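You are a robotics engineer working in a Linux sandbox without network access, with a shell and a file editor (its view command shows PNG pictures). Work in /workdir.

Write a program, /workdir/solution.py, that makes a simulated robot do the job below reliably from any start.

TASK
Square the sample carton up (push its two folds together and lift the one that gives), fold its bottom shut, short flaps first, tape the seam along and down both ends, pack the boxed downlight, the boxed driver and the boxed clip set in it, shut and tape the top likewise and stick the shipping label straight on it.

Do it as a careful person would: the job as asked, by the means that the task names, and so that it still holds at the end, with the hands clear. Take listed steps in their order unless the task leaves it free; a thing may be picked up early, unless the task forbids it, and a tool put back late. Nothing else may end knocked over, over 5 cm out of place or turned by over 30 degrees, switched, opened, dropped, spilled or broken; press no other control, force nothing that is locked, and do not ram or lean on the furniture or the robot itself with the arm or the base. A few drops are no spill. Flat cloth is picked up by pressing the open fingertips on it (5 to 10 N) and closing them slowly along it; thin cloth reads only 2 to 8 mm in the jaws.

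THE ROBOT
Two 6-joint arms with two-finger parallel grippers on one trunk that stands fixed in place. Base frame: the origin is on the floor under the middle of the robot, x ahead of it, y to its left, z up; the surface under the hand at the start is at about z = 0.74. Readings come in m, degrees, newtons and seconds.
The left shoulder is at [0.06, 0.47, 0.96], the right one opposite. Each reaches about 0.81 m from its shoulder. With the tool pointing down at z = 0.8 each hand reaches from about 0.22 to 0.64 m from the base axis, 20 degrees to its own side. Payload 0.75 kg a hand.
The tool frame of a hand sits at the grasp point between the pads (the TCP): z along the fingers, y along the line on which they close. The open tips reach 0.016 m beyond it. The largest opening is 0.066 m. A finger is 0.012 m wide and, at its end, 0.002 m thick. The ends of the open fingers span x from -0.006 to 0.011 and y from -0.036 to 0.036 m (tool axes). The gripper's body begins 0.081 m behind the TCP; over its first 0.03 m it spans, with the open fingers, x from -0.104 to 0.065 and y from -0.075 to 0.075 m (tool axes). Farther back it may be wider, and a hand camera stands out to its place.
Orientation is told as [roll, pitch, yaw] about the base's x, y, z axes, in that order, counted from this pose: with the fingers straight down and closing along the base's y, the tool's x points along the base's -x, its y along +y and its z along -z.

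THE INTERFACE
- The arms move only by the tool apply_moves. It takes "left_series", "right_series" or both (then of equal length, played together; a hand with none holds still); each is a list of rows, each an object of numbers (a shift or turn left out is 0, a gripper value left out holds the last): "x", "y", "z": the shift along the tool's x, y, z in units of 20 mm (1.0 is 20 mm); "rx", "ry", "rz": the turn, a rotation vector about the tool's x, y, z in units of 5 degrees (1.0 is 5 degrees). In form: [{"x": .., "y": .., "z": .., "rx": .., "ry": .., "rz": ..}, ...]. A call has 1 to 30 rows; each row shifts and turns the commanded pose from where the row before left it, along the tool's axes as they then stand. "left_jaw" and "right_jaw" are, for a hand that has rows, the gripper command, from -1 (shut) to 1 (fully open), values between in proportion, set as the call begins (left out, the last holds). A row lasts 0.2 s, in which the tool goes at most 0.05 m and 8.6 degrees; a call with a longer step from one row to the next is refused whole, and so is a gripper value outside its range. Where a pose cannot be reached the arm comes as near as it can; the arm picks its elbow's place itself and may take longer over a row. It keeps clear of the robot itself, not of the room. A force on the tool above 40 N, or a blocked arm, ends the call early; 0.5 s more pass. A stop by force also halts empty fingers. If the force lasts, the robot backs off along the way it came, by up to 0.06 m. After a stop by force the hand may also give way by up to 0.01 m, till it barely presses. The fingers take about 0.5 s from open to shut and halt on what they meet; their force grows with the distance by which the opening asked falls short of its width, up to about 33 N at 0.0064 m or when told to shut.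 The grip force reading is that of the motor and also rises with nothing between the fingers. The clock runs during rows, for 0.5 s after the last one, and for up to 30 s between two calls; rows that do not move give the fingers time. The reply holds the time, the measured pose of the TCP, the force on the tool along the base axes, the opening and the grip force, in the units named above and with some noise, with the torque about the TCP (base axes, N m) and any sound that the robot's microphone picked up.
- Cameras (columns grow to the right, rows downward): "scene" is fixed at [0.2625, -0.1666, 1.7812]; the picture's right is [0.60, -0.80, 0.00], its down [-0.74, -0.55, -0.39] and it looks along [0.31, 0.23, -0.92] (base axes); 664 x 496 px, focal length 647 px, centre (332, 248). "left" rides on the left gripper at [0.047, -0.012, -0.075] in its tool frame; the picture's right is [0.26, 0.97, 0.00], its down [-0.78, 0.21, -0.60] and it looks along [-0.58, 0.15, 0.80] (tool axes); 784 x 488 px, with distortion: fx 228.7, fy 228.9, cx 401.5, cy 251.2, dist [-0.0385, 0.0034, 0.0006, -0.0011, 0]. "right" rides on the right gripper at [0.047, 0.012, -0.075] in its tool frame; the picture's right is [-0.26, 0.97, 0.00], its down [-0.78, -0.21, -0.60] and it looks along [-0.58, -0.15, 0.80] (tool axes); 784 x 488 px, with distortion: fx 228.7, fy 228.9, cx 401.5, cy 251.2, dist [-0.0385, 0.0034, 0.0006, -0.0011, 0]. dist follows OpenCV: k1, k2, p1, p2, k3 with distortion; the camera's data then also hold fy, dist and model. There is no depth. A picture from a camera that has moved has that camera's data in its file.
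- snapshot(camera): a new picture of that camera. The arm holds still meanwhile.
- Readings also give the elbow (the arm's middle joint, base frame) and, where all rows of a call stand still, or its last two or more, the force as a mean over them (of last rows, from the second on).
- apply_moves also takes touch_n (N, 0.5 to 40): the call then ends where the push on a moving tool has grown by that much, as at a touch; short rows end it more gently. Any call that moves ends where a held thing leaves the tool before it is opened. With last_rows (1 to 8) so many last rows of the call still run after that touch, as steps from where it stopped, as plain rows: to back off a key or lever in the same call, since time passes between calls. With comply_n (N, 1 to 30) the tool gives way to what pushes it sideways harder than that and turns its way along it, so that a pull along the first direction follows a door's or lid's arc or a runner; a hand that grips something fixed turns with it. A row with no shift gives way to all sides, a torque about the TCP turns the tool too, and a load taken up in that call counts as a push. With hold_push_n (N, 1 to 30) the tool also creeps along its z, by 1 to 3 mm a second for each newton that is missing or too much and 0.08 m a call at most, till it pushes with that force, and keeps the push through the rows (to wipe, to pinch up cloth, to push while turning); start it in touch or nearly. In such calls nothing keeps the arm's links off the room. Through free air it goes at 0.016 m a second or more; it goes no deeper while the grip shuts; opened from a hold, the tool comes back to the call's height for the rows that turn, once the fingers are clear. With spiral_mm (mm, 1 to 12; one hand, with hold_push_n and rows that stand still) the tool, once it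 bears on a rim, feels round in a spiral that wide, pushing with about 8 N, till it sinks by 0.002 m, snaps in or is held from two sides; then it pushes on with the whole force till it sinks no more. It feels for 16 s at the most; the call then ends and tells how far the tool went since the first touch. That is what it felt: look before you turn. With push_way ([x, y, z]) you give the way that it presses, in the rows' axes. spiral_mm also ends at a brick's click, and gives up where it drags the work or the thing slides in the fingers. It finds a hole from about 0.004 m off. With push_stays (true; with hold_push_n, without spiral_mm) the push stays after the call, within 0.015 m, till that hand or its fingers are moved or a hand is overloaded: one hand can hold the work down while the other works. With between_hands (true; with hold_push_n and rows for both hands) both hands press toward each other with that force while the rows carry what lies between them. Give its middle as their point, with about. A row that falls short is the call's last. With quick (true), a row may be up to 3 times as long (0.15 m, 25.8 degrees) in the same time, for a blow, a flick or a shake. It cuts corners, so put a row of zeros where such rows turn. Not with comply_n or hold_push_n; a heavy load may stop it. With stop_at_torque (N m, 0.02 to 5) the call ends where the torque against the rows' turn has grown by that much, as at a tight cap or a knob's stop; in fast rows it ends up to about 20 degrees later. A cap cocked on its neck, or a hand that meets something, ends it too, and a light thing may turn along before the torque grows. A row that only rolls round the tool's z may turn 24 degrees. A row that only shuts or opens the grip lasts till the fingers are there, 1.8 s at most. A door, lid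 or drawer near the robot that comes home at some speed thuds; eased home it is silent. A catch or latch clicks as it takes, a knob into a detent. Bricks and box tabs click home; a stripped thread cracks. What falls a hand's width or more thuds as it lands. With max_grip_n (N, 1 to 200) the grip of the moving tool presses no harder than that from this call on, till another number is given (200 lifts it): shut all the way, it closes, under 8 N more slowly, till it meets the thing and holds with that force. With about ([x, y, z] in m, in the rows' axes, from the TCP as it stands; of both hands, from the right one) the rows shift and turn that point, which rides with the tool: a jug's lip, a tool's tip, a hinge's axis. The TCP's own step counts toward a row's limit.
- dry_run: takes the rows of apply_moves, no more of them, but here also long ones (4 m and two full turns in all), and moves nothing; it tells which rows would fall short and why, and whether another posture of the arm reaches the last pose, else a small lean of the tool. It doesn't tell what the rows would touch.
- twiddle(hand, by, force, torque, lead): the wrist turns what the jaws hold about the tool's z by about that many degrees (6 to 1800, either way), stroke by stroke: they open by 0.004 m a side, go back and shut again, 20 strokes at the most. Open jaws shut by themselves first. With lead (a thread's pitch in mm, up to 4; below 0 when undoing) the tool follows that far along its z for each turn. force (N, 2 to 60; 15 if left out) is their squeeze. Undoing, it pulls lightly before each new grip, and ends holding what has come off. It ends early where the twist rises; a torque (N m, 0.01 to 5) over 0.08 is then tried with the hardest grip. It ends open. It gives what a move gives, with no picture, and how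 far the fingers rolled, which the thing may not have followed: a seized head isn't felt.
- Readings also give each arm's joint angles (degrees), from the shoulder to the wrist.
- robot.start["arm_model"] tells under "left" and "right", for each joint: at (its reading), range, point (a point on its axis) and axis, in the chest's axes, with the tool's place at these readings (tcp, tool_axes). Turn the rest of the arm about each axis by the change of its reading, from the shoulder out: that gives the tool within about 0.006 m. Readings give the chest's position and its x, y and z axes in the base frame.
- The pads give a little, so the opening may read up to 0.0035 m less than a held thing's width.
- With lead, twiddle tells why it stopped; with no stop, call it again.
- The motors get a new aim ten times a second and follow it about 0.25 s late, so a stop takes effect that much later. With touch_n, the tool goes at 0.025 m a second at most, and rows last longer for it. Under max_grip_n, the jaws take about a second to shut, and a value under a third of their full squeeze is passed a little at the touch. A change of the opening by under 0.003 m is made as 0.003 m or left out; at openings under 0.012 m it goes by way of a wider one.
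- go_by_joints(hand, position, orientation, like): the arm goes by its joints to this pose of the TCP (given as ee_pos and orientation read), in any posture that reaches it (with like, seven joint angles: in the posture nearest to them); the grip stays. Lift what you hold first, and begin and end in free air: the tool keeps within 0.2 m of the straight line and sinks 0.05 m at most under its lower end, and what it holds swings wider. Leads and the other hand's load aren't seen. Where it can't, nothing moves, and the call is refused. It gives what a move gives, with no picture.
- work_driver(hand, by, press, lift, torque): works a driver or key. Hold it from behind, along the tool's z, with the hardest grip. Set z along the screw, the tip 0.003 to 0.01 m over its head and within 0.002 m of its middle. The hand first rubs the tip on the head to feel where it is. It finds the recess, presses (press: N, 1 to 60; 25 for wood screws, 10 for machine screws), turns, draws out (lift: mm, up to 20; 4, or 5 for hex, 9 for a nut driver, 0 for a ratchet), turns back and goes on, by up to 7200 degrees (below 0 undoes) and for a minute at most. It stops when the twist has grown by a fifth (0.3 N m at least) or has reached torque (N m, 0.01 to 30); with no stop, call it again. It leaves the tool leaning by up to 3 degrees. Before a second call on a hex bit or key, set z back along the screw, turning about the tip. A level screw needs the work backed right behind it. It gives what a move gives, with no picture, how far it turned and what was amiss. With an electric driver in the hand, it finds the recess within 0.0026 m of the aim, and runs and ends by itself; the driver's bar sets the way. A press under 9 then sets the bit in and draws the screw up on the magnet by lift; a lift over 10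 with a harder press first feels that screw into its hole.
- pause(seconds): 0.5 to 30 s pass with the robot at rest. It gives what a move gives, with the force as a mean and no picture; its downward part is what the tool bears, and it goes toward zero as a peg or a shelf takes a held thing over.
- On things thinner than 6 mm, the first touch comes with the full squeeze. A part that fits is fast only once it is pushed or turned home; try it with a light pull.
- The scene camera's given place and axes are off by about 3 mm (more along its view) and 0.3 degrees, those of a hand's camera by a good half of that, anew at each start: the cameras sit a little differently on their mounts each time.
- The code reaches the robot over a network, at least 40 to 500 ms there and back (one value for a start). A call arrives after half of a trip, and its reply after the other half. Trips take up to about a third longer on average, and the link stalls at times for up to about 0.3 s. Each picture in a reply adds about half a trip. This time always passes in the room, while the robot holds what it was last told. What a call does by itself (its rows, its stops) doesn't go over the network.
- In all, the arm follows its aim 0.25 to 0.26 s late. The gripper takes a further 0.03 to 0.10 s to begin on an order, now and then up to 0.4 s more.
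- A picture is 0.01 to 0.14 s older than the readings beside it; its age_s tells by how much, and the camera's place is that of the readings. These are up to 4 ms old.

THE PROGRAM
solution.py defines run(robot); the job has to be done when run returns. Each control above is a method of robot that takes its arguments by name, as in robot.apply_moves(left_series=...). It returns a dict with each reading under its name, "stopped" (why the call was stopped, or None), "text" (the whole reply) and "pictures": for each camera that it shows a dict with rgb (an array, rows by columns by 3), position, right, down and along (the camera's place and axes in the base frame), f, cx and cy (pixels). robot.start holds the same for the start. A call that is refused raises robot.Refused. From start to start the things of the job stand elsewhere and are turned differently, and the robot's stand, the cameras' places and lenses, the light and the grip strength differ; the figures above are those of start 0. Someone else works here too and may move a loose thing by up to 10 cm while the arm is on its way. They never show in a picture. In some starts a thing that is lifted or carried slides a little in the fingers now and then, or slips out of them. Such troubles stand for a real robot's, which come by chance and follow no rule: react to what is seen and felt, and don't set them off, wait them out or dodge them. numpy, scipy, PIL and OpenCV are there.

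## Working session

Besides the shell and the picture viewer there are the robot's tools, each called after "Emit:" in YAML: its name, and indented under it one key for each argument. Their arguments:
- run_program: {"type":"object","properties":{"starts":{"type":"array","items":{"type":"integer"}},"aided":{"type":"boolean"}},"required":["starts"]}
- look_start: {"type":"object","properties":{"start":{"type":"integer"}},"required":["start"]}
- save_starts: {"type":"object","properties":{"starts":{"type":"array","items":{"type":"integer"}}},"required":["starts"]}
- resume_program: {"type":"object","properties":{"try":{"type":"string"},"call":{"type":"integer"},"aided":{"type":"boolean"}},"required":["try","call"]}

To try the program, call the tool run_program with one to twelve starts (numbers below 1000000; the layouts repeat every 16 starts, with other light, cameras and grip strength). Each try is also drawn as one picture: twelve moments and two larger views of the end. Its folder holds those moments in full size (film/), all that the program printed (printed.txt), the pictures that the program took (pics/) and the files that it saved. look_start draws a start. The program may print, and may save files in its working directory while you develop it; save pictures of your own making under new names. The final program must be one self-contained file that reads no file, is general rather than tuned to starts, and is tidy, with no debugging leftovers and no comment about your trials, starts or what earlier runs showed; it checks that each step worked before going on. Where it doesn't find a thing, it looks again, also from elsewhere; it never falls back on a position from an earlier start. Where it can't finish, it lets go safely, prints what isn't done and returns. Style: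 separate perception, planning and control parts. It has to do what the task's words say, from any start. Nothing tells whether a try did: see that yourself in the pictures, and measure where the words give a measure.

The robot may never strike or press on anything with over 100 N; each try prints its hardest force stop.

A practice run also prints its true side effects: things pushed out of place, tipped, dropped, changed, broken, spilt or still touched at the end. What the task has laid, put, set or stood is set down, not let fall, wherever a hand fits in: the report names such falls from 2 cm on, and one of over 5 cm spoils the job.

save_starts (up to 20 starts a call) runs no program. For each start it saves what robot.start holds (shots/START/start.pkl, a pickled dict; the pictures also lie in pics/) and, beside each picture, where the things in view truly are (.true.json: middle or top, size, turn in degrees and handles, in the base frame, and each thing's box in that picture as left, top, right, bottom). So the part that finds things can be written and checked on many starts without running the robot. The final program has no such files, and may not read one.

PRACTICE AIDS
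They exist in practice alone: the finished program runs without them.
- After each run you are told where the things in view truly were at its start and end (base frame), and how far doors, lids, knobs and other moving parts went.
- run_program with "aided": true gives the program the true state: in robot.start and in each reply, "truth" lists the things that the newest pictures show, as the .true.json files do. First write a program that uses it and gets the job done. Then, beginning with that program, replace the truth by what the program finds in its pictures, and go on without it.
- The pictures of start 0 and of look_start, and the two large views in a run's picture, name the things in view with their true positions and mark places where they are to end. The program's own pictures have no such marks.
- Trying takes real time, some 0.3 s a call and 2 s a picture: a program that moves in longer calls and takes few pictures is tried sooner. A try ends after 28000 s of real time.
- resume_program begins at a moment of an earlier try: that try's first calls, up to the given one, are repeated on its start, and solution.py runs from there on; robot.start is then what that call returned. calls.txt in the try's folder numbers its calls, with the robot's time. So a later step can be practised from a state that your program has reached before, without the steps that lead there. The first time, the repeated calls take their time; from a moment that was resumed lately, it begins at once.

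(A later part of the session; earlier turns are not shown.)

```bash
    roll = math.degrees(math.atan(across[2] / across[1]))
    return Frame(grip.origin * [1, 0, 1], turn(X, -roll) @ grip.axes)


def can_carry(hand, start, end):
    """Whether the hand can go from above one place to above another without running into a joint's stop."""
    path = [hover_over(tips) @ FINGERTIP.inverse() for tips in (start, end)]
    try:
        trace(hand, joint_solutions(hand, path[0])[0], densify([path], 0.05, 12)[0], 3.0)
    except OutOfReach:
        return False
    return True
E
cat > dev/src/44_plan_carton.py <<'E'


# ======================================================================================
# Planning: squaring the carton up and turning it over
# ======================================================================================

SEAM = 152.0
OVERBENT = 135.0


def at_fold(y, z, lean, push=(0, 0)):
    """Fingertips in a lying carton's ground frame, leaning to the right, pushing along y and z."""
    return Frame([0, y, z], turn(X, lean) @ DOWN, [0, *push])


def upper_fold(corner):
    """The y and z of the fold that rises as the carton opens."""
    return (-LENGTH / 2 - WIDTH * cos(corner) - BOARD * sin(corner), 2 * BOARD + WIDTH * sin(corner))


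def under_fold(corner, depth, lean, force):
    """The right fingertips beside the rising fold, which bears on the finger's flank this far above them."""
    y, z = upper_fold(corner)
    return at_fold(y - 0.002 - depth * math.tan(math.radians(20 - lean)), z - depth, lean, (force, 0))


def over_fold(corner, lean, push):
    """The right fingertips with the finger's flank bearing down on the raised fold."""
    y, z = upper_fold(corner)
    return at_fold(y, z - 0.0015, lean, push) @ Frame([0, -0.0064, 0.012])


def plan_opening():
    """Both hands' paths, in the ground frame, that push the folds together and lift the one that gives."""
    left, right = LENGTH / 2 + 0.003, -LENGTH / 2 - WIDTH - 0.003
    near = [(at_fold(left + 0.012, z, -29), at_fold(right - 0.012, z, 8)) for z in (0.16, 0.02)]
    squeeze = [(at_fold(left + 0.008, 0.005, -29), at_fold(right - 0.008, 0.006, 8)),
               (at_fold(left, 0.003, -29, (-1, 0)), at_fold(right, 0.005, 8, (1, 0))),
               (at_fold(left, 0.001, -29, (-3, -4)), at_fold(right, 0.005, 8, (3, 0))),
               (at_fold(left, 0.001, -29, (-8, -4)), at_fold(right, 0.005, 8, (8, 0))),
               (at_fold(left, 0.001, -29, (-11, -4)), at_fold(right + 0.002, 0.04, 8, (11, 1))),
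               (at_fold(left, 0.001, -29, (-23, -5)), at_fold(right + 0.002, 0.04, 8, (23, 2)))]
    arc = [(at_fold(left + 0.001, 0.001, lean_left, (-force, -4)), under_fold(corner, depth, lean, force))
           for corner, depth, lean, lean_left, force in (
               (20, 0.002, 8, -29, 18), (30, 0.003, 6, -29, 12), (40, 0.006, 4, -34, 9), (50, 0.009, 2, -38, 8),
               (60, 0.011, 0, -41, 7), (70, 0.013, 0, -43, 6), (80, 0.014, 0, -43, 5))]
    return near, squeeze, arc


def plan_overbend():
    """The right hand's path that bends the carton past square, and the one that lets it come back."""
    there = [over_fold(corner, lean, push) for corner, lean, push in (
        (98, -25, (2, -11)), (105, -25, (1.5, -10)), (112, -25, (1, -9)), (120, -25, (1, -8)), (128, -22, (1, -7)),
        (OVERBENT, -20, (2, -9)))]
    back = [over_fold(corner, -20, (0, -2)) for corner in (128, 120, 112, 105, 98, 91)]
    return there, back + [over_fold(85, -10, (0, 0)).shifted(0.01 * Z), over_fold(60, 0, (0, 0)).shifted(0.11 * Z)]


@dataclass
class Tumble:
    """Turning the carton over between two hands that press on opposite walls.

    The grips are given in a level frame whose y runs along the axis, toward the left hand. The left
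    hand's open fingers turn the carton; the right hand's shut ones are a pivot.
    """
    start: Frame
    end: Frame
    span: float
    angle: float
    rolls: tuple
    lift: float
    force: float

    def pose(self, hand, where, share, lean, gap=0.0, force=0.0):
        s = SIDE[hand]
        roll = self.rolls[0] + share * self.angle if hand == "left" else self.rolls[1]
        axes = turn(X, -s * lean) @ turn(Y, roll) @ axes_along(-s * Y, -Z)
        return where @ Frame(s * (self.span / 2 + gap) * Y, axes, -s * force * Y)

    def paths(self, hand):
        """The way in, the squeeze, the turn in the air, and the way out."""
        high = [frame.shifted(Z * (self.lift - frame.origin[2])) for frame in (self.start, self.end)]
        way_in = [self.pose(hand, self.start.shifted(Z * (1.06 - self.start.origin[2])), 0, 7, 0.07),
                  self.pose(hand, self.start, 0, 7, 0.04), self.pose(hand, self.start, 0, 7, 0.012)]
        squeeze = [self.pose(hand, self.start, 0, 7, 0, force) for force in (0.0, self.force)]
        turning = [self.pose(hand, high[0].blend(high[1], share), share, 0, 0, self.force)
                   for share in np.linspace(0, 1, 13)]
        turning += [self.pose(hand, self.end.shifted(Z * up), 1, 7, 0, self.force) for up in (0.012, 0.0)]
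        way_out = [self.pose(hand, self.end, 1, 7, gap) for gap in (0.0, 0.04)]
        way_out.append(self.pose(hand, self.end.shifted(Z * (1.06 - self.end.origin[2])), 1, 7, 0.09))
        return way_in, squeeze, turning, way_out


def plan_standing_up(carton, work):
    """The lying carton's near end goes up. The hands press on its end walls, a little above their middle."""
    above = 0.025
    start = standing(*carton.frame.at(above * Y), carton.frame.yaw - 90)
    end = standing(work[0] + above, work[1], TABLE + LONG_HINGE + FLAP, 0)
    return Tumble(start, end, LENGTH + 2 * BOARD, 90, (-90, 15), TABLE + 0.2, 13.0)


def plan_flip(carton, goal):
    """The carton is turned upside down about its width. The hands press near its centre of gravity."""
    start = standing(*carton.frame.at(-0.015 * Z), carton.frame.yaw - 180)
    end = standing(*goal.frame.at(0.015 * Z), goal.frame.yaw - 180)
    return Tumble(start, end, WIDTH + 2 * BOARD, 180, (-180, 0), TABLE + 0.215, 9.0)
E
cat > dev/src/60_job.py <<'E'


# ======================================================================================
# The job
# ======================================================================================

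def columns(pairs):
    """Pairs of frames as the paths of the two hands."""
    return dict(zip(HANDS, map(list, zip(*pairs))))


def placed(frame, pairs):
    return columns([(frame @ left, frame @ right) for left, right in pairs])


class Job:
    """The steps of the job, and what is known of the things."""

    def __init__(self, robot):
        self.rig = Rig(robot)
        self.left, self.right = self.rig.left, self.rig.right
        self.carton = self.scene = self.work = None

    def steps(self):
        return [self.learn_arms, self.make_room, self.square_up, self.stand_up]

    # ---- getting about

    def park(self, *hands):
        """Takes the hands up and out to their own sides."""
        for hand in hands:
            arm = self.rig.arms[hand]
            home = self.rig.calibration.true_tcp(hand, PARKED) @ arm.tool
            raised = arm.aim.pushing().shifted(Z * max(0.0, 1.06 - arm.aim.origin[2]))
            aside = raised.shifted((home.origin - raised.origin) * [0.5, 0.7, 0])
            paths = ([raised, home], [home]) if arm.planned[4] > 0 else ([raised, aside], [aside], [raised])
            for path in paths:
                if arm.can_follow(path):
                    self.rig.move(**{hand: path}, speed=0.24)
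                    break
            self.rig.swing(hand, PARKED)

    def approach(self, hand, path, opening=None):
        """Takes a hand to the first frame of a path, high in free air, in a posture that suits all of it."""
        arm, jaws = self.rig.arms[hand], None if opening is None else {hand: opening}
        top = max(arm.aim.origin[2], path[0].origin[2])
        way = [frame.pushing().shifted(Z * (top - frame.origin[2])) for frame in (arm.aim, path[0])]
        if not arm.can_follow(way + path):
            self.park(hand)
            way = [path[0]]
            if not arm.can_follow(path):
                self.rig.swing(hand, arm.posture_for(path))
        self.rig.move(**{hand: way + path[:1]}, speed=0.24, jaws=jaws)

    # ---- looking

    def see_flat_carton(self):
        place = find_flat_carton([self.rig.look("scene")], self.carton.frame.origin)
        if place is None:
            raise Trouble("the flat carton is not to be seen")
        self.carton = flat_carton(*place)
        DEV.carton(self, "flat")  #dev
        return place

    def see_carton(self, make, numbers, spread, cameras=("scene",)):
        """Looks for the carton near where it should be, and takes what is seen as its state."""
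        views = [self.rig.look(camera) for camera in cameras]
        fit = fit_carton(views, make, numbers, spread, make(*numbers).frame.origin[2], self.scene.obstacles())
        self.carton = make(*fit.numbers)
        DEV.carton(self, "seen %d/%d doubt %s" % (fit.matched, fit.expected, fit.doubt[:4] * [1000, 1000, 1, 1]))  #dev

    def see_lying_carton(self, corner):
        ground = self.carton.ground
        self.see_carton(lying_carton, [*ground.origin[:2], ground.yaw + 90, corner], [12])

    def see_upright_carton(self, expected, cameras=("scene",), flaps=8.0):
        def make(x, y, yaw, corner, *upper):
            return upright_carton(x, y, yaw, corner, upper, expected.lower[0] > 45)

        numbers = [*expected.frame.origin[:2], expected.frame.yaw % 360, expected.corner, *expected.upper]
        self.see_carton(make, numbers, [3] + [flaps] * 4, cameras)

    def see_box(self, name, cameras=("scene", "left")):
        known = self.scene.boxes[name]
        box = find_box([self.rig.look(camera) for camera in cameras], name, known.frame.origin, known.floor)
        if box is None:
            raise Trouble(f"the {name} is not to be seen")
        box.frame = box.frame.turned(turn(Z, 180 * (box.frame.axes[:, 0] @ known.frame.axes[:, 0] < 0)))
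        self.scene.boxes[name] = box
        DEV.things("est %s %.0f" % ((box.frame.origin * 1000).round(), box.frame.yaw), name)  #dev
        return box

    # ---- the steps

    def learn_arms(self):
        """Finds out where the hands truly are from many views of the flat carton, and finds the things."""
        rig = self.rig
        for hand in HANDS:
            rig.swing(hand, PARKED)
        views = [rig.look("scene")]
        place = find_flat_carton(views)
        for hand in HANDS:
            for pose in calibration_tour(hand, np.r_[place[:2], TABLE]):
                if rig.arms[hand].can_follow([pose]):
                    rig.move(**{hand: [pose]}, speed=0.24, jaws={hand: WIDEST})
                    views.append(rig.look(hand))
            self.park(hand)
        place, shares = calibrate(rig.calibration, views, place)
        DEV.log("cal", place * [1000, 1000, 1], "%.2f" % min(shares), *[rig.calibration.of_arm(h)[0] for h in HANDS])  #dev
        self.carton = flat_carton(*place)
        DEV.carton(self, "flat")  #dev
        for view in views:
            view.hide(view.arms())
        self.scene = Scene(*find_table(views), find_label(views), find_gun(views),
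                           {name: find_box(views, name) for name in BOX_SIZES})
        DEV.log("table", self.scene.front, self.scene.left, self.scene.back)  #dev

    def make_room(self):
        """Sets the boxes aside and slides the flat carton to where both arms can open it."""
        self.work = choose_work_place(self.scene)
        start, goal = np.r_[self.carton.frame.origin[:2], self.carton.frame.yaw], choose_flat_place(self.scene, self.work)
        zone = work_zone(self.work, [start, (start + goal) / 2, goal])
        for name in sorted(BOX_SIZES, key=lambda n: norm(self.scene.boxes[n].frame.origin - shoulder("left"))):
            box = self.scene.boxes[name]
            if zone.distance(box.solids().skin()).min() < 0 or not self.is_handy(name):
                self.set_aside(name, zone)
        self.park("left")
        start = self.see_flat_carton()
        if norm((start - goal) / [0.012, 0.015, 5]) > 1:
            self.slide_flat_carton(start, goal)

    def is_handy(self, name):
        box = self.scene.boxes[name]
        grips = [box_grip(box.size, back, 0) for back in (False, True)]
        return any(can_work_at("left", box.frame @ grip, self.scene.obstacles(but=name)) for grip in grips)

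    def set_aside(self, name, zone):
        scene = self.scene
        obstacles = scene.obstacles(but=name) + self.carton.solids()
        plan = plan_transfer("left", scene.boxes[name], storage_places(scene, name, zone), obstacles)
        if plan is None:
            x, y, _ = self.carton.ground.at([-0.02, 0.0, 0.0])
            relays = [lying_box(scene.boxes[name].size, x, y, scene.boxes[name].frame.yaw + turned, TABLE + 0.011)
                      for turned in (0, 30, -30)]
            plan = plan_transfer("right", scene.boxes[name], relays, scene.obstacles(but=name))
            if plan is None:
                raise Trouble(f"the {name} is out of reach")
            self.park("left")
            self.transfer("right", name, *plan)
            self.park("right")
            plan = plan_transfer("left", scene.boxes[name], storage_places(scene, name, zone), scene.obstacles(but=name))
        self.transfer("left", name, *plan)

    def transfer(self, hand, name, grip, spot):
        """Carries a box to a spot and sets it down."""
        self.pick_box(hand, name, grip)
        tips = spot.frame @ aligned(grip)
        self.rig.move(**{hand: [hover_over(tips), tips.shifted(0.012 * Z)]}, settle=True)
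        self.rig.move(**{hand: [tips.shifted(0.001 * Z)]}, speed=0.04)
        self.rig.grip(hand, WIDEST)
        self.scene.boxes[name] = spot
        self.rig.move(**{hand: [hover_over(tips)]})
        self.see_box(name, ("scene", hand))

    def pick_box(self, hand, name, grip):
        rig = self.rig
        tips = self.scene.boxes[name].frame @ grip
        self.approach(hand, [hover_over(tips), tips], WIDEST)
        box = self.see_box(name, ("scene", hand))
        tips = box.frame @ grip
        rig.move(**{hand: [hover_over(tips), tips.shifted(-0.035 * tips.axes[:, 2])]}, settle=True)
        rig.move(**{hand: [tips]}, speed=0.06)
        DEV.hands(self, "at " + name)  #dev
        rig.grip(hand, 0.0)
        rig.move(**{hand: [hover_over(box.frame @ aligned(grip))]})
        DEV.hands(self, "has " + name)  #dev
        if abs(rig.arms[hand].opening - box.size[1]) > 0.006:
            raise Trouble(f"the {name} is not in the hand")

    def slide_flat_carton(self, start, goal):
        """Presses on the flat carton near its folds and slides it."""
        def pressing(place, up, force):
            frame = standing(*place[:2], TABLE + 2 * BOARD + up, place[2] - 90)
            return [Frame(frame.at([-0.03, SIDE[hand] * 0.17, 0]), frame.axes @ DOWN, -force * Z) for hand in HANDS]

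        course = [pressing(place, 0, 8) for place in [start] + plan_slide(self.scene, start, goal)]
        above = [pressing(start, 0.12, 0), pressing(start, 0.015, 0)]
        for hand, path in columns(above + course).items():
            self.approach(hand, path, 0.0)
        self.rig.move(**columns(above[1:]), settle=True)
        self.rig.move(**columns([pressing(start, 0, 0), course[0]]), speed=0.03)
        DEV.hands(self, "press")  #dev
        self.rig.move(**columns(course[1:]), speed=0.04)
        DEV.hands(self, "slid")  #dev
        self.rig.move(**columns([pressing(goal, 0.005, 0), pressing(goal, 0.12, 0)]), speed=0.06)
        self.park(*HANDS)
        self.carton = flat_carton(*goal)
        self.see_flat_carton()

    def square_up(self):
        """Opens the flat carton, and bends it past square for a while so that it springs back to square."""
        rig, ground = self.rig, self.carton.ground
        near, squeeze, arc = plan_opening()
        for hand, path in placed(ground, near + squeeze + arc).items():
            self.approach(hand, path, 0.0)
        rig.move(**placed(ground, near[1:]), settle=True)
        rig.move(**placed(ground, squeeze[:4]), speed=0.02)
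        DEV.peek(self, "squeezed")  #dev
        rig.move(**placed(ground, squeeze[4:]), speed=0.02)
        DEV.peek(self, "popped")  #dev
        rig.move(**placed(ground, arc), speed=0.03)
        DEV.peek(self, "arc")  #dev
        ground = ground.shifted(ground.axes[:, 1] * (ground.local(self.left.pose.origin)[1] - arc[-1][0].origin[1]))
        goal = standing(self.work[0], -0.07, TABLE, 0)
        square = [(at_fold(LENGTH / 2 + 0.005, 0.008, -43, (-3, 0)), over_fold(90, 0, (3, 0)))]
        rig.move(**placed(ground, square), speed=0.03)
        rig.move(**placed(goal, square), speed=0.04)
        DEV.peek(self, "shifted")  #dev
        goal = goal.shifted(goal.axes[:, 1] * (goal.local(self.left.pose.origin)[1] - square[0][0].origin[1]))
        rig.move(right=[goal @ over_fold(92, -25, (2.5, -3)), goal @ over_fold(92, -25, (2.5, -11))], speed=0.02)
        rig.move(left=[goal @ at_fold(0.2, 0.03, -43), goal @ at_fold(0.3, 0.28, -30)])
        DEV.peek(self, "free")  #dev
        there, back = plan_overbend()
        rig.move(right=[goal @ frame for frame in there], speed=0.03)
        DEV.peek(self, "over")  #dev
        rig.wait(45)
        rig.move(right=[goal @ frame for frame in back], speed=0.04)
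        self.park(*HANDS)
        self.carton = lying_carton(*goal.origin[:2], goal.yaw + 90, 90)
        self.see_lying_carton(90)

    def tumble(self, plan):
        rig, paths = self.rig, {hand: plan.paths(hand) for hand in HANDS}
        for hand, opening in zip(HANDS, (WIDEST, 0.0)):
            self.approach(hand, sum(paths[hand], []), opening)
        for stage, speed in enumerate((0.15, 0.02, 0.06, 0.06)):
            rig.move(**{hand: paths[hand][stage] for hand in HANDS}, speed=speed, settle=stage == 0)
            DEV.peek(self, "tumble %d" % stage)  #dev
        self.park(*HANDS)

    def stand_up(self):
        """Stands the carton on its top flaps."""
        self.tumble(plan_standing_up(self.carton, self.work))
        self.see_upright_carton(upright_carton(*self.work, 90))


def run(robot):
    job = Job(robot)
    for step in job.steps():
        step()
E
python3 - <<'E'
p='/workdir/dev/src/50_control.py'; s=open(p).read()
s=s.replace('''    def springs(self''','''    def posture_for(self, frames):
        """The joint readings at the first frame from which the arm follows the rest with most to spare."""
        offsets, foot, _ = self.calibration.of_arm(self.hand)
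        dense, options = densify([list(frames)], 0.03)[0], []
        for joints in joint_solutions(self.hand, (frames[0] @ self.tool.inverse()).shifted(-foot)):
            try:
                course = self.course(frames[:1] + dense, joints - offsets)
            except OutOfReach as trouble:
                DEV.log("   posture", joints.round(), trouble)  #dev
                continue
            options.append((min(map(joint_margin, course)), course[0]))
        if not options:
            raise OutOfReach(f"no posture of the {self.hand} arm suits the path from {np.round(frames[0].origin, 2)}")
        return max(options, key=lambda option: option[0])[1]

    def springs(self''')
s=s.replace('''        self.calibration.correct(view)
        for arm in self.arms.values():
            view.hide(arm.solids())
        return view
''','''        return self.calibration.correct(view)
''')
s=s.replace('''View(camera, picture, self.arms[camera].joints if camera in HANDS else None)''','''View(camera, picture, {hand: (arm.joints, arm.opening) for hand, arm in self.arms.items()})''')
i=s.index('    def solids(self):'); j=s.index('    def course(self, frames'); s=s[:i]+s[j:]
open(p,'w').write(s)
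p='/workdir/dev/src/30_perception.py'; s=open(p).read()
s=s.replace('''    def __init__(self, camera, picture, joints=None):
        self.camera, self.joints = camera, joints
''','''    def __init__(self, camera, picture, arms):
        self.camera, self.arms = camera, arms
''').replace('''"""One picture, with the place of its camera and its colours."""''','''"""One picture, with its colours, the place of its camera, and each arm's joints and opening."""''')
s=s.replace('''        """Marks the pixels that these solids cover as telling nothing."""
''','''        """Marks the pixels that these solids cover as telling nothing."""
        self.clear[:] = 1
''')
s=s.replace('''        mount = Posture(view.camera, view.joints).tcp.inverse() @ view.given
        return self.true_tcp(view.camera, view.joints) @''','''        joints = view.arms[view.camera][0]
        mount = Posture(view.camera, joints).tcp.inverse() @ view.given
        return self.true_tcp(view.camera, joints) @''')
s=s.replace('''        view.set_tint(self.tints[view.camera] if''','''        left, right = (arm_solids(hand, joints + self.of_arm(hand)[0], opening).placed(Frame(self.of_arm(hand)[1]))
                       for hand, (joints, opening) in view.arms.items())
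        view.hide(left + right)
        view.set_tint(self.tints[view.camera] if''')
open(p,'w').write(s)
p='/workdir/dev/src/60_job.py'; s=open(p).read()
s=s.replace('''        for view in views:
            view.hide(view.arms())
''','')
open(p,'w').write(s)
p='/workdir/dev/off.py'; s=open(p).read()
s=s.replace("View(m['camera'],pic,m['joints'])","View(m['camera'],pic,m['arms'])").replace("        for h,(q,op) in m['arms'].items(): o,f,_=s.cal.of_arm(h); v.hide(arm_solids(h,q+o,op).placed(Frame(f)))\n","")
open(p,'w').write(s)
p='/workdir/dev/harness.py'; s=open(p).read()
s=s.replace("joints=view.joints,","")
open(p,'w').write(s)
p='/workdir/dev/t_find.py'; s=open(p).read()
s=s.replace("print(s.rstrip()); ims.append(np.dstack([find_table(V)[::-1,::-1].astype('u1')*255]*3))\nsheet(ims,4)","print(s.rstrip(),np.array(find_table(V))*1000,T.get('leaflet',{}).get('centre'))").replace("for VV in (V,V[:1]):","for VV in (V,):")
open(p,'w').write(s)
E
cat > dev/dry.py <<'E'
"""Runs the job with a perfect robot and expected states: checks reach, joint limits and clearance on the 16 layouts."""
import sys; sys.path.insert(0,'/workdir/dev')
from prog import *
import prog,json,glob,pickle,cmodel,traceback,time
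np.set_printoptions(suppress=True,linewidth=220,precision=0)
class Quiet:
    def __getattr__(s,n): return lambda *a,**k:None
    def log(s,*a): s.__dict__.setdefault('lines',[]).append(' '.join(map(str,a)))
def layout(k):
    T={t['name']:t for f in glob.glob(f'/workdir/shots/{k}/pics/*.true.json') for t in json.load(open(f))['things']}
    import re
    for f in glob.glob(f'/workdir/runs/*_start{k}/dev.pkl'):
        if not all(n in T for n in ('red tape gun','shipping label','boxed downlight','boxed driver','boxed clip set')):
            for m in pickle.load(open(f,'rb'))['views'][:19]:
                for t in m['truth'] or []: T.setdefault(t['name'],t)
    o,R,_=cmodel.cpose([t for t in T.values()],{}); flat=np.r_[(o-R[:,1]*0.085)[:2],bearing(R[:,1])]
    g=T['red tape gun']; l=T['shipping label']
    front={0:.28,12:.28,6:.23,15:.23}.get(k,.18); back={0:.77,1:.66,2:.67,3:.67,4:.63,5:.65,6:.70,7:.63,8:.67,9:.67,10:.67,11:.62,12:.75,13:.65,14:.67,15:.72}[k]
    return flat,Scene(front,.5,back,standing(*l['centre'],l['yaw']+90),lying_gun(*g['centre'][:2],g['yaw']),{n:lying_box(BOX_SIZES[n],*T['boxed '+n]['centre'][:2],T['boxed '+n]['yaw']) for n in BOX_SIZES})
SHUT=hand_solids(0.0).skin(0.015)
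class DryRig(Rig):
    def __init__(s):
        s.calibration=Calibration(); s.heard=[]; s.at_rest=True; s.time=0; r={}
        for h in HANDS:
            t=Posture(h,PARKED).tcp; r.update({h+'_ee_pos':t.origin,h+'_orientation':Rotation.from_matrix(t.axes@DOWN).as_euler('xyz',degrees=True),h+'_joint angles':np.insert(PARKED,2,0),h+'_opening':WIDEST,h+'_wrist_force':ZERO})
        s.arms={h:Arm(h,s.calibration,r) for h in HANDS}; s.left,s.right=s.arms.values(); s.worst={}; s.holding={}
    def call(s,name,**k):
        for a in s.arms.values():
            a.joints=a.planned
            if a.hand+'_jaw' in k: a.opening=(k[a.hand+'_jaw']+1)/2*WIDEST
        s.time+=k.get('seconds',0.5)+0.2*len(k.get('left_series',k.get('right_series',[])))
        return {'stopped':None}
    def grip(s,hand,opening,most=None):
        a=s.arms[hand]; a.opening=opening; s.holding.pop(hand,None)
        if opening<0.01:
            tip=(a.tcp@FINGERTIP).origin[None]; sc=s.job.scene
            for n,b in sc.boxes.items():
                if b.solids().distance(tip)[0]<0.003: a.opening=b.size[1]; s.holding[hand]=n
            if GUN_HANDLE.placed(sc.gun).distance(tip)[0]<0.012: a.opening=0.019; s.holding[hand]='gun'
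            if hand not in s.holding and a.opening==0: a.opening=0.002
        return a.opening
    def look(s,c): return None
    def note(s,key,value,limit):
        if value<limit and value<s.worst.get(key,(9,))[0]: s.worst[key]=(value,[f.name+':%d'%f.lineno for f in traceback.extract_stack() if f.filename.endswith('prog.py') and f.name not in('move','settle')][-1])
    def move(s,speed=0.15,settle=False,jaws=None,**paths):
        arms=[s.arms[h] for h in paths]; dense=densify([[a.aim]+list(paths[a.hand]) for a in arms],0.02); sc=s.job.scene
        C={a.hand:a.course(f) for a,f in zip(arms,dense)}
        for i in range(len(dense[0])):
            q={h:C[h][i] if h in C else s.arms[h].planned for h in HANDS}; op={h:(jaws or {}).get(h,s.arms[h].opening) for h in HANDS}
            sk={h:Posture(h,q[h]).tcp.at(OPEN_HAND if op[h]>0.03 else SHUT) for h in HANDS}
            for h in C:
                s.note(h[0]+' joint',joint_margin(q[h])/1000,0.004); s.note(h[0]+' sing',abs(q[h][4])/1000,0.006)
                body=sk[h][(OPEN_HAND if op[h]>0.03 else SHUT)[:,2]<-0.025]; s.note(h[0]+' table',body[:,2].min()-TABLE,0.008)
                s.note(h[0]+' fixt',sc.fixtures().distance(body).min(),0.012)
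                tip=(Posture(h,q[h]).tcp@FINGERTIP).origin[None]
                for n,S in [('gun',GUN_BULK.placed(sc.gun))]+[(n,b.solids()) for n,b in sc.boxes.items()]:
                    if s.holding.get(h)!=n and n not in s.holding.values() and not (op[h]>0.03 and S.distance(tip)[0]<0.05): s.note(h[0]+' '+n,S.distance(sk[h]).min(),0.006)
                if s.watch_carton: s.note(h[0]+' carton',s.job.carton.solids().distance(body).min(),0.004)
            if norm(sk['left'][0]-sk['right'][0])<0.45: s.note('hands',arm_solids('left',q['left'],op['left']).distance(sk['right']).min(),0.015)
        Rig.move(s,speed,False,jaws,**paths)
class DryJob(Job):
    def __init__(s,k):
        s.rig=DryRig(); s.rig.job=s; s.rig.watch_carton=False; s.left,s.right=s.rig.left,s.rig.right; s.flat,s.scene=layout(k); s.carton=flat_carton(*s.flat); s.extra_init()
    def extra_init(s): pass
    def learn_arms(s): pass
    def see_flat_carton(s): return np.r_[s.carton.frame.origin[:2],s.carton.frame.yaw]
    def see_carton(s,make,numbers,*a,**k): s.carton=make(*numbers)
    def see_box(s,name,*a,**k): return s.scene.boxes[name]
    def transfer(s,hand,name,grip,spot): s.notes.append('%s:%s'%(hand[0],name[:3])); Job.transfer(s,hand,name,grip,spot)
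    def approach(s,*a,**k):
        s.rig.watch_carton=True; Job.approach(s,*a,**k); s.rig.watch_carton=False
exec(open('/workdir/dev/dry_more.py').read())
if __name__=='__main__':
    only=sys.argv[2].split(',') if len(sys.argv)>2 else None
    for k in (range(16) if len(sys.argv)<2 or sys.argv[1]=='all' else map(int,sys.argv[1].split(','))):
        prog.DEV=Quiet(); job=DryJob(k); job.notes=[]; out=''; t0=time.time()
        for step in job.steps():
            job.rig.worst={}; prog.DEV.lines=[]
            try: step()
            except Trouble as e: out+='\n    FAIL %s: %s %s %s'%(step.__name__,e,[f.name+':%d'%f.lineno for f in traceback.extract_tb(e.__traceback__)][1:4],prog.DEV.lines[-2:]); break
            finally:
                if job.rig.worst and (only is None or step.__name__ in only): out+='\n    '+step.__name__+': '+', '.join('%s %.0f (%s)'%(n,v*1000,w) for n,(v,w) in job.rig.worst.items())
        print(k,'work',job.work*1000,' '.join(job.notes),'%.0fs/%.0fs'%(job.rig.time,time.time()-t0),out)
E
touch dev/dry_more.py; python3 dev/build.py; ./py dev/t_find.py 056 ; ./py dev/dry.py
```

```text
_start1 |  2 -1 -0.5 85% |  2  1 -0.0 98% |  1  1 -0.4 86% | -4  0  0.4 88% | -2 -2 -0.7 91% 10s [192. 544. 672.] [0.756, 0.128, 0.873]
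start10 | NONE | -1 -1  0.1 97% | -1 -1  0.5 87% |  2  1  0.5 86% | -1 -0  0.0 93% 9s [188. 496. 672.] [0.764, 0.056, 0.873]
start11 | -1  0  0.2 88% | -3  2  0.8 80% | -3 -0  1.8 97% |  1 -1  0.3 90% | -1 -0  0.3 86% 9s [192. 556. 644.] [0.727, 0.136, 0.873]
start12 | -1 -1 -0.3 84% | -0 -2 -0.2 97% |  0 -2 -1.2 90% |  0  0 -0.3 91% | -2  0 -0.1 85% 9s [288. 504. 756.] [0.842, 0.084, 0.873]
start15 |  1 -1  0.1 100% |  1 -0 -0.1 100% |  1  0 -0.0 92% | -1 -0  0.2 90% | -2  0  0.1 92% 7s [244. 552. 608.] [0.816, 0.097, 0.873]
_start2 | -1 -1  0.2 92% | -0 -0  0.4 95% | -1 -1 -0.2 91% |  0  0  0.7 87% | -1  1  0.2 89% 7s [192. 500. 680.] [0.764, 0.056, 0.873]
_start5 | -1 -1 -0.2 83% | -0 -1 -0.5 93% |  0 -0 -0.1 95% | -0  0  0.8 90% | -2 -0 -0.2 97% 10s [192. 576. 676.] [0.764, 0.206, 0.873]
_start8 | -0 -2  0.5 93% | -0 -1 -0.0 93% |  1 -1 -0.4 99% | -0 -0 -0.0 90% | -1  1 -0.2 92% 7s [188. 504. 672.] [0.764, 0.056, 0.873]
0 work [410. -40.] l:dow l:cli 189s/3s 
    stand_up: r gun -2 (tumble:1612)
1 work [385. -40.] l:cli l:dri 200s/3s 
    make_room: l fixt 7 (pick_box:1550)
    square_up: l driver 5 (square_up:1586)
    stand_up: r gun -7 (tumble:1612), l downlight 2 (tumble:1612)
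2 work [385. -40.] l:cli l:dow r:dri l:dri 223s/3s 
    make_room: l fixt 4 (pick_box:1550)
    stand_up: r gun -16 (tumble:1612), l downlight 2 (tumble:1612)
3 work [385. -40.] l:dri 176s/2s 
    square_up: l driver 5 (square_up:1586)
    stand_up: r gun -16 (tumble:1612), l downlight 3 (tumble:1612)
4 work [385. -40.] l:dow 15s/0s 
    FAIL make_room: the driver is out of reach ['make_room:1501', 'set_aside:1522'] []
5 work [385. -20.] l:dow 8s/0s 
    FAIL make_room: the left arm is too short to reach [1. 0. 1.] ['make_room:1501', 'set_aside:1527', 'transfer:69'] []
    make_room: l fixt 6 (pick_box:1547)Traceback (most recent call last):
  File "/workdir/dev/dry.py", line 76, in <module>
    prog.DEV=Quiet(); job=DryJob(k); job.notes=[]; out=''; t0=time.time()
                          ~~~~~~^^^
  File "/workdir/dev/dry.py", line 63, in __init__
    s.rig=DryRig(); s.rig.job=s; s.rig.watch_carton=False; s.left,s.right=s.rig.left,s.rig.right; s.flat,s.scene=layout(k); s.carton=flat_carton(*s.flat); s.extra_init()
                                                                                                                 ~~~~~~^^^
  File "/workdir/dev/dry.py", line 17, in layout
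    g=T['red tape gun']; l=T['shipping label']
      ~^^^^^^^^^^^^^^^^
KeyError: 'red tape gun'
```

```bash
cd /workdir; ls; ls dev dev/src dev/exp; wc -l dev/src/*.py
```

```text
dev
pics
py
runs
shots
show_true.py
solution.py
start0
dev:
__pycache__
base.py
boxpnp.py
build.py
cam.py
cmodel.py
dry.py
dry_more.py
exp
final.py
fitcore.py
harness.py
ident.py
ident2.py
ident3.py
kin.py
layouts.py
mont.py
off.py
out.sh
prog.py
rig0.py
search_tape.py
src
st2.py
st3.py
state
t1.py
t_cal.py
t_find.py

dev/exp:
026.py
033.py
036.py
039.py
044.py
045.py
048.py
049.py
052.py
053.py

dev/src:
10_geometry.py
20_shapes.py
30_perception.py
40_planning.py
42_plan_room.py
44_plan_carton.py
50_control.py
60_job.py
  213 dev/src/10_geometry.py
  190 dev/src/20_shapes.py
  462 dev/src/30_perception.py
   53 dev/src/40_planning.py
  151 dev/src/42_plan_room.py
  106 dev/src/44_plan_carton.py
  202 dev/src/50_control.py
  248 dev/src/60_job.py
 1625 total
```

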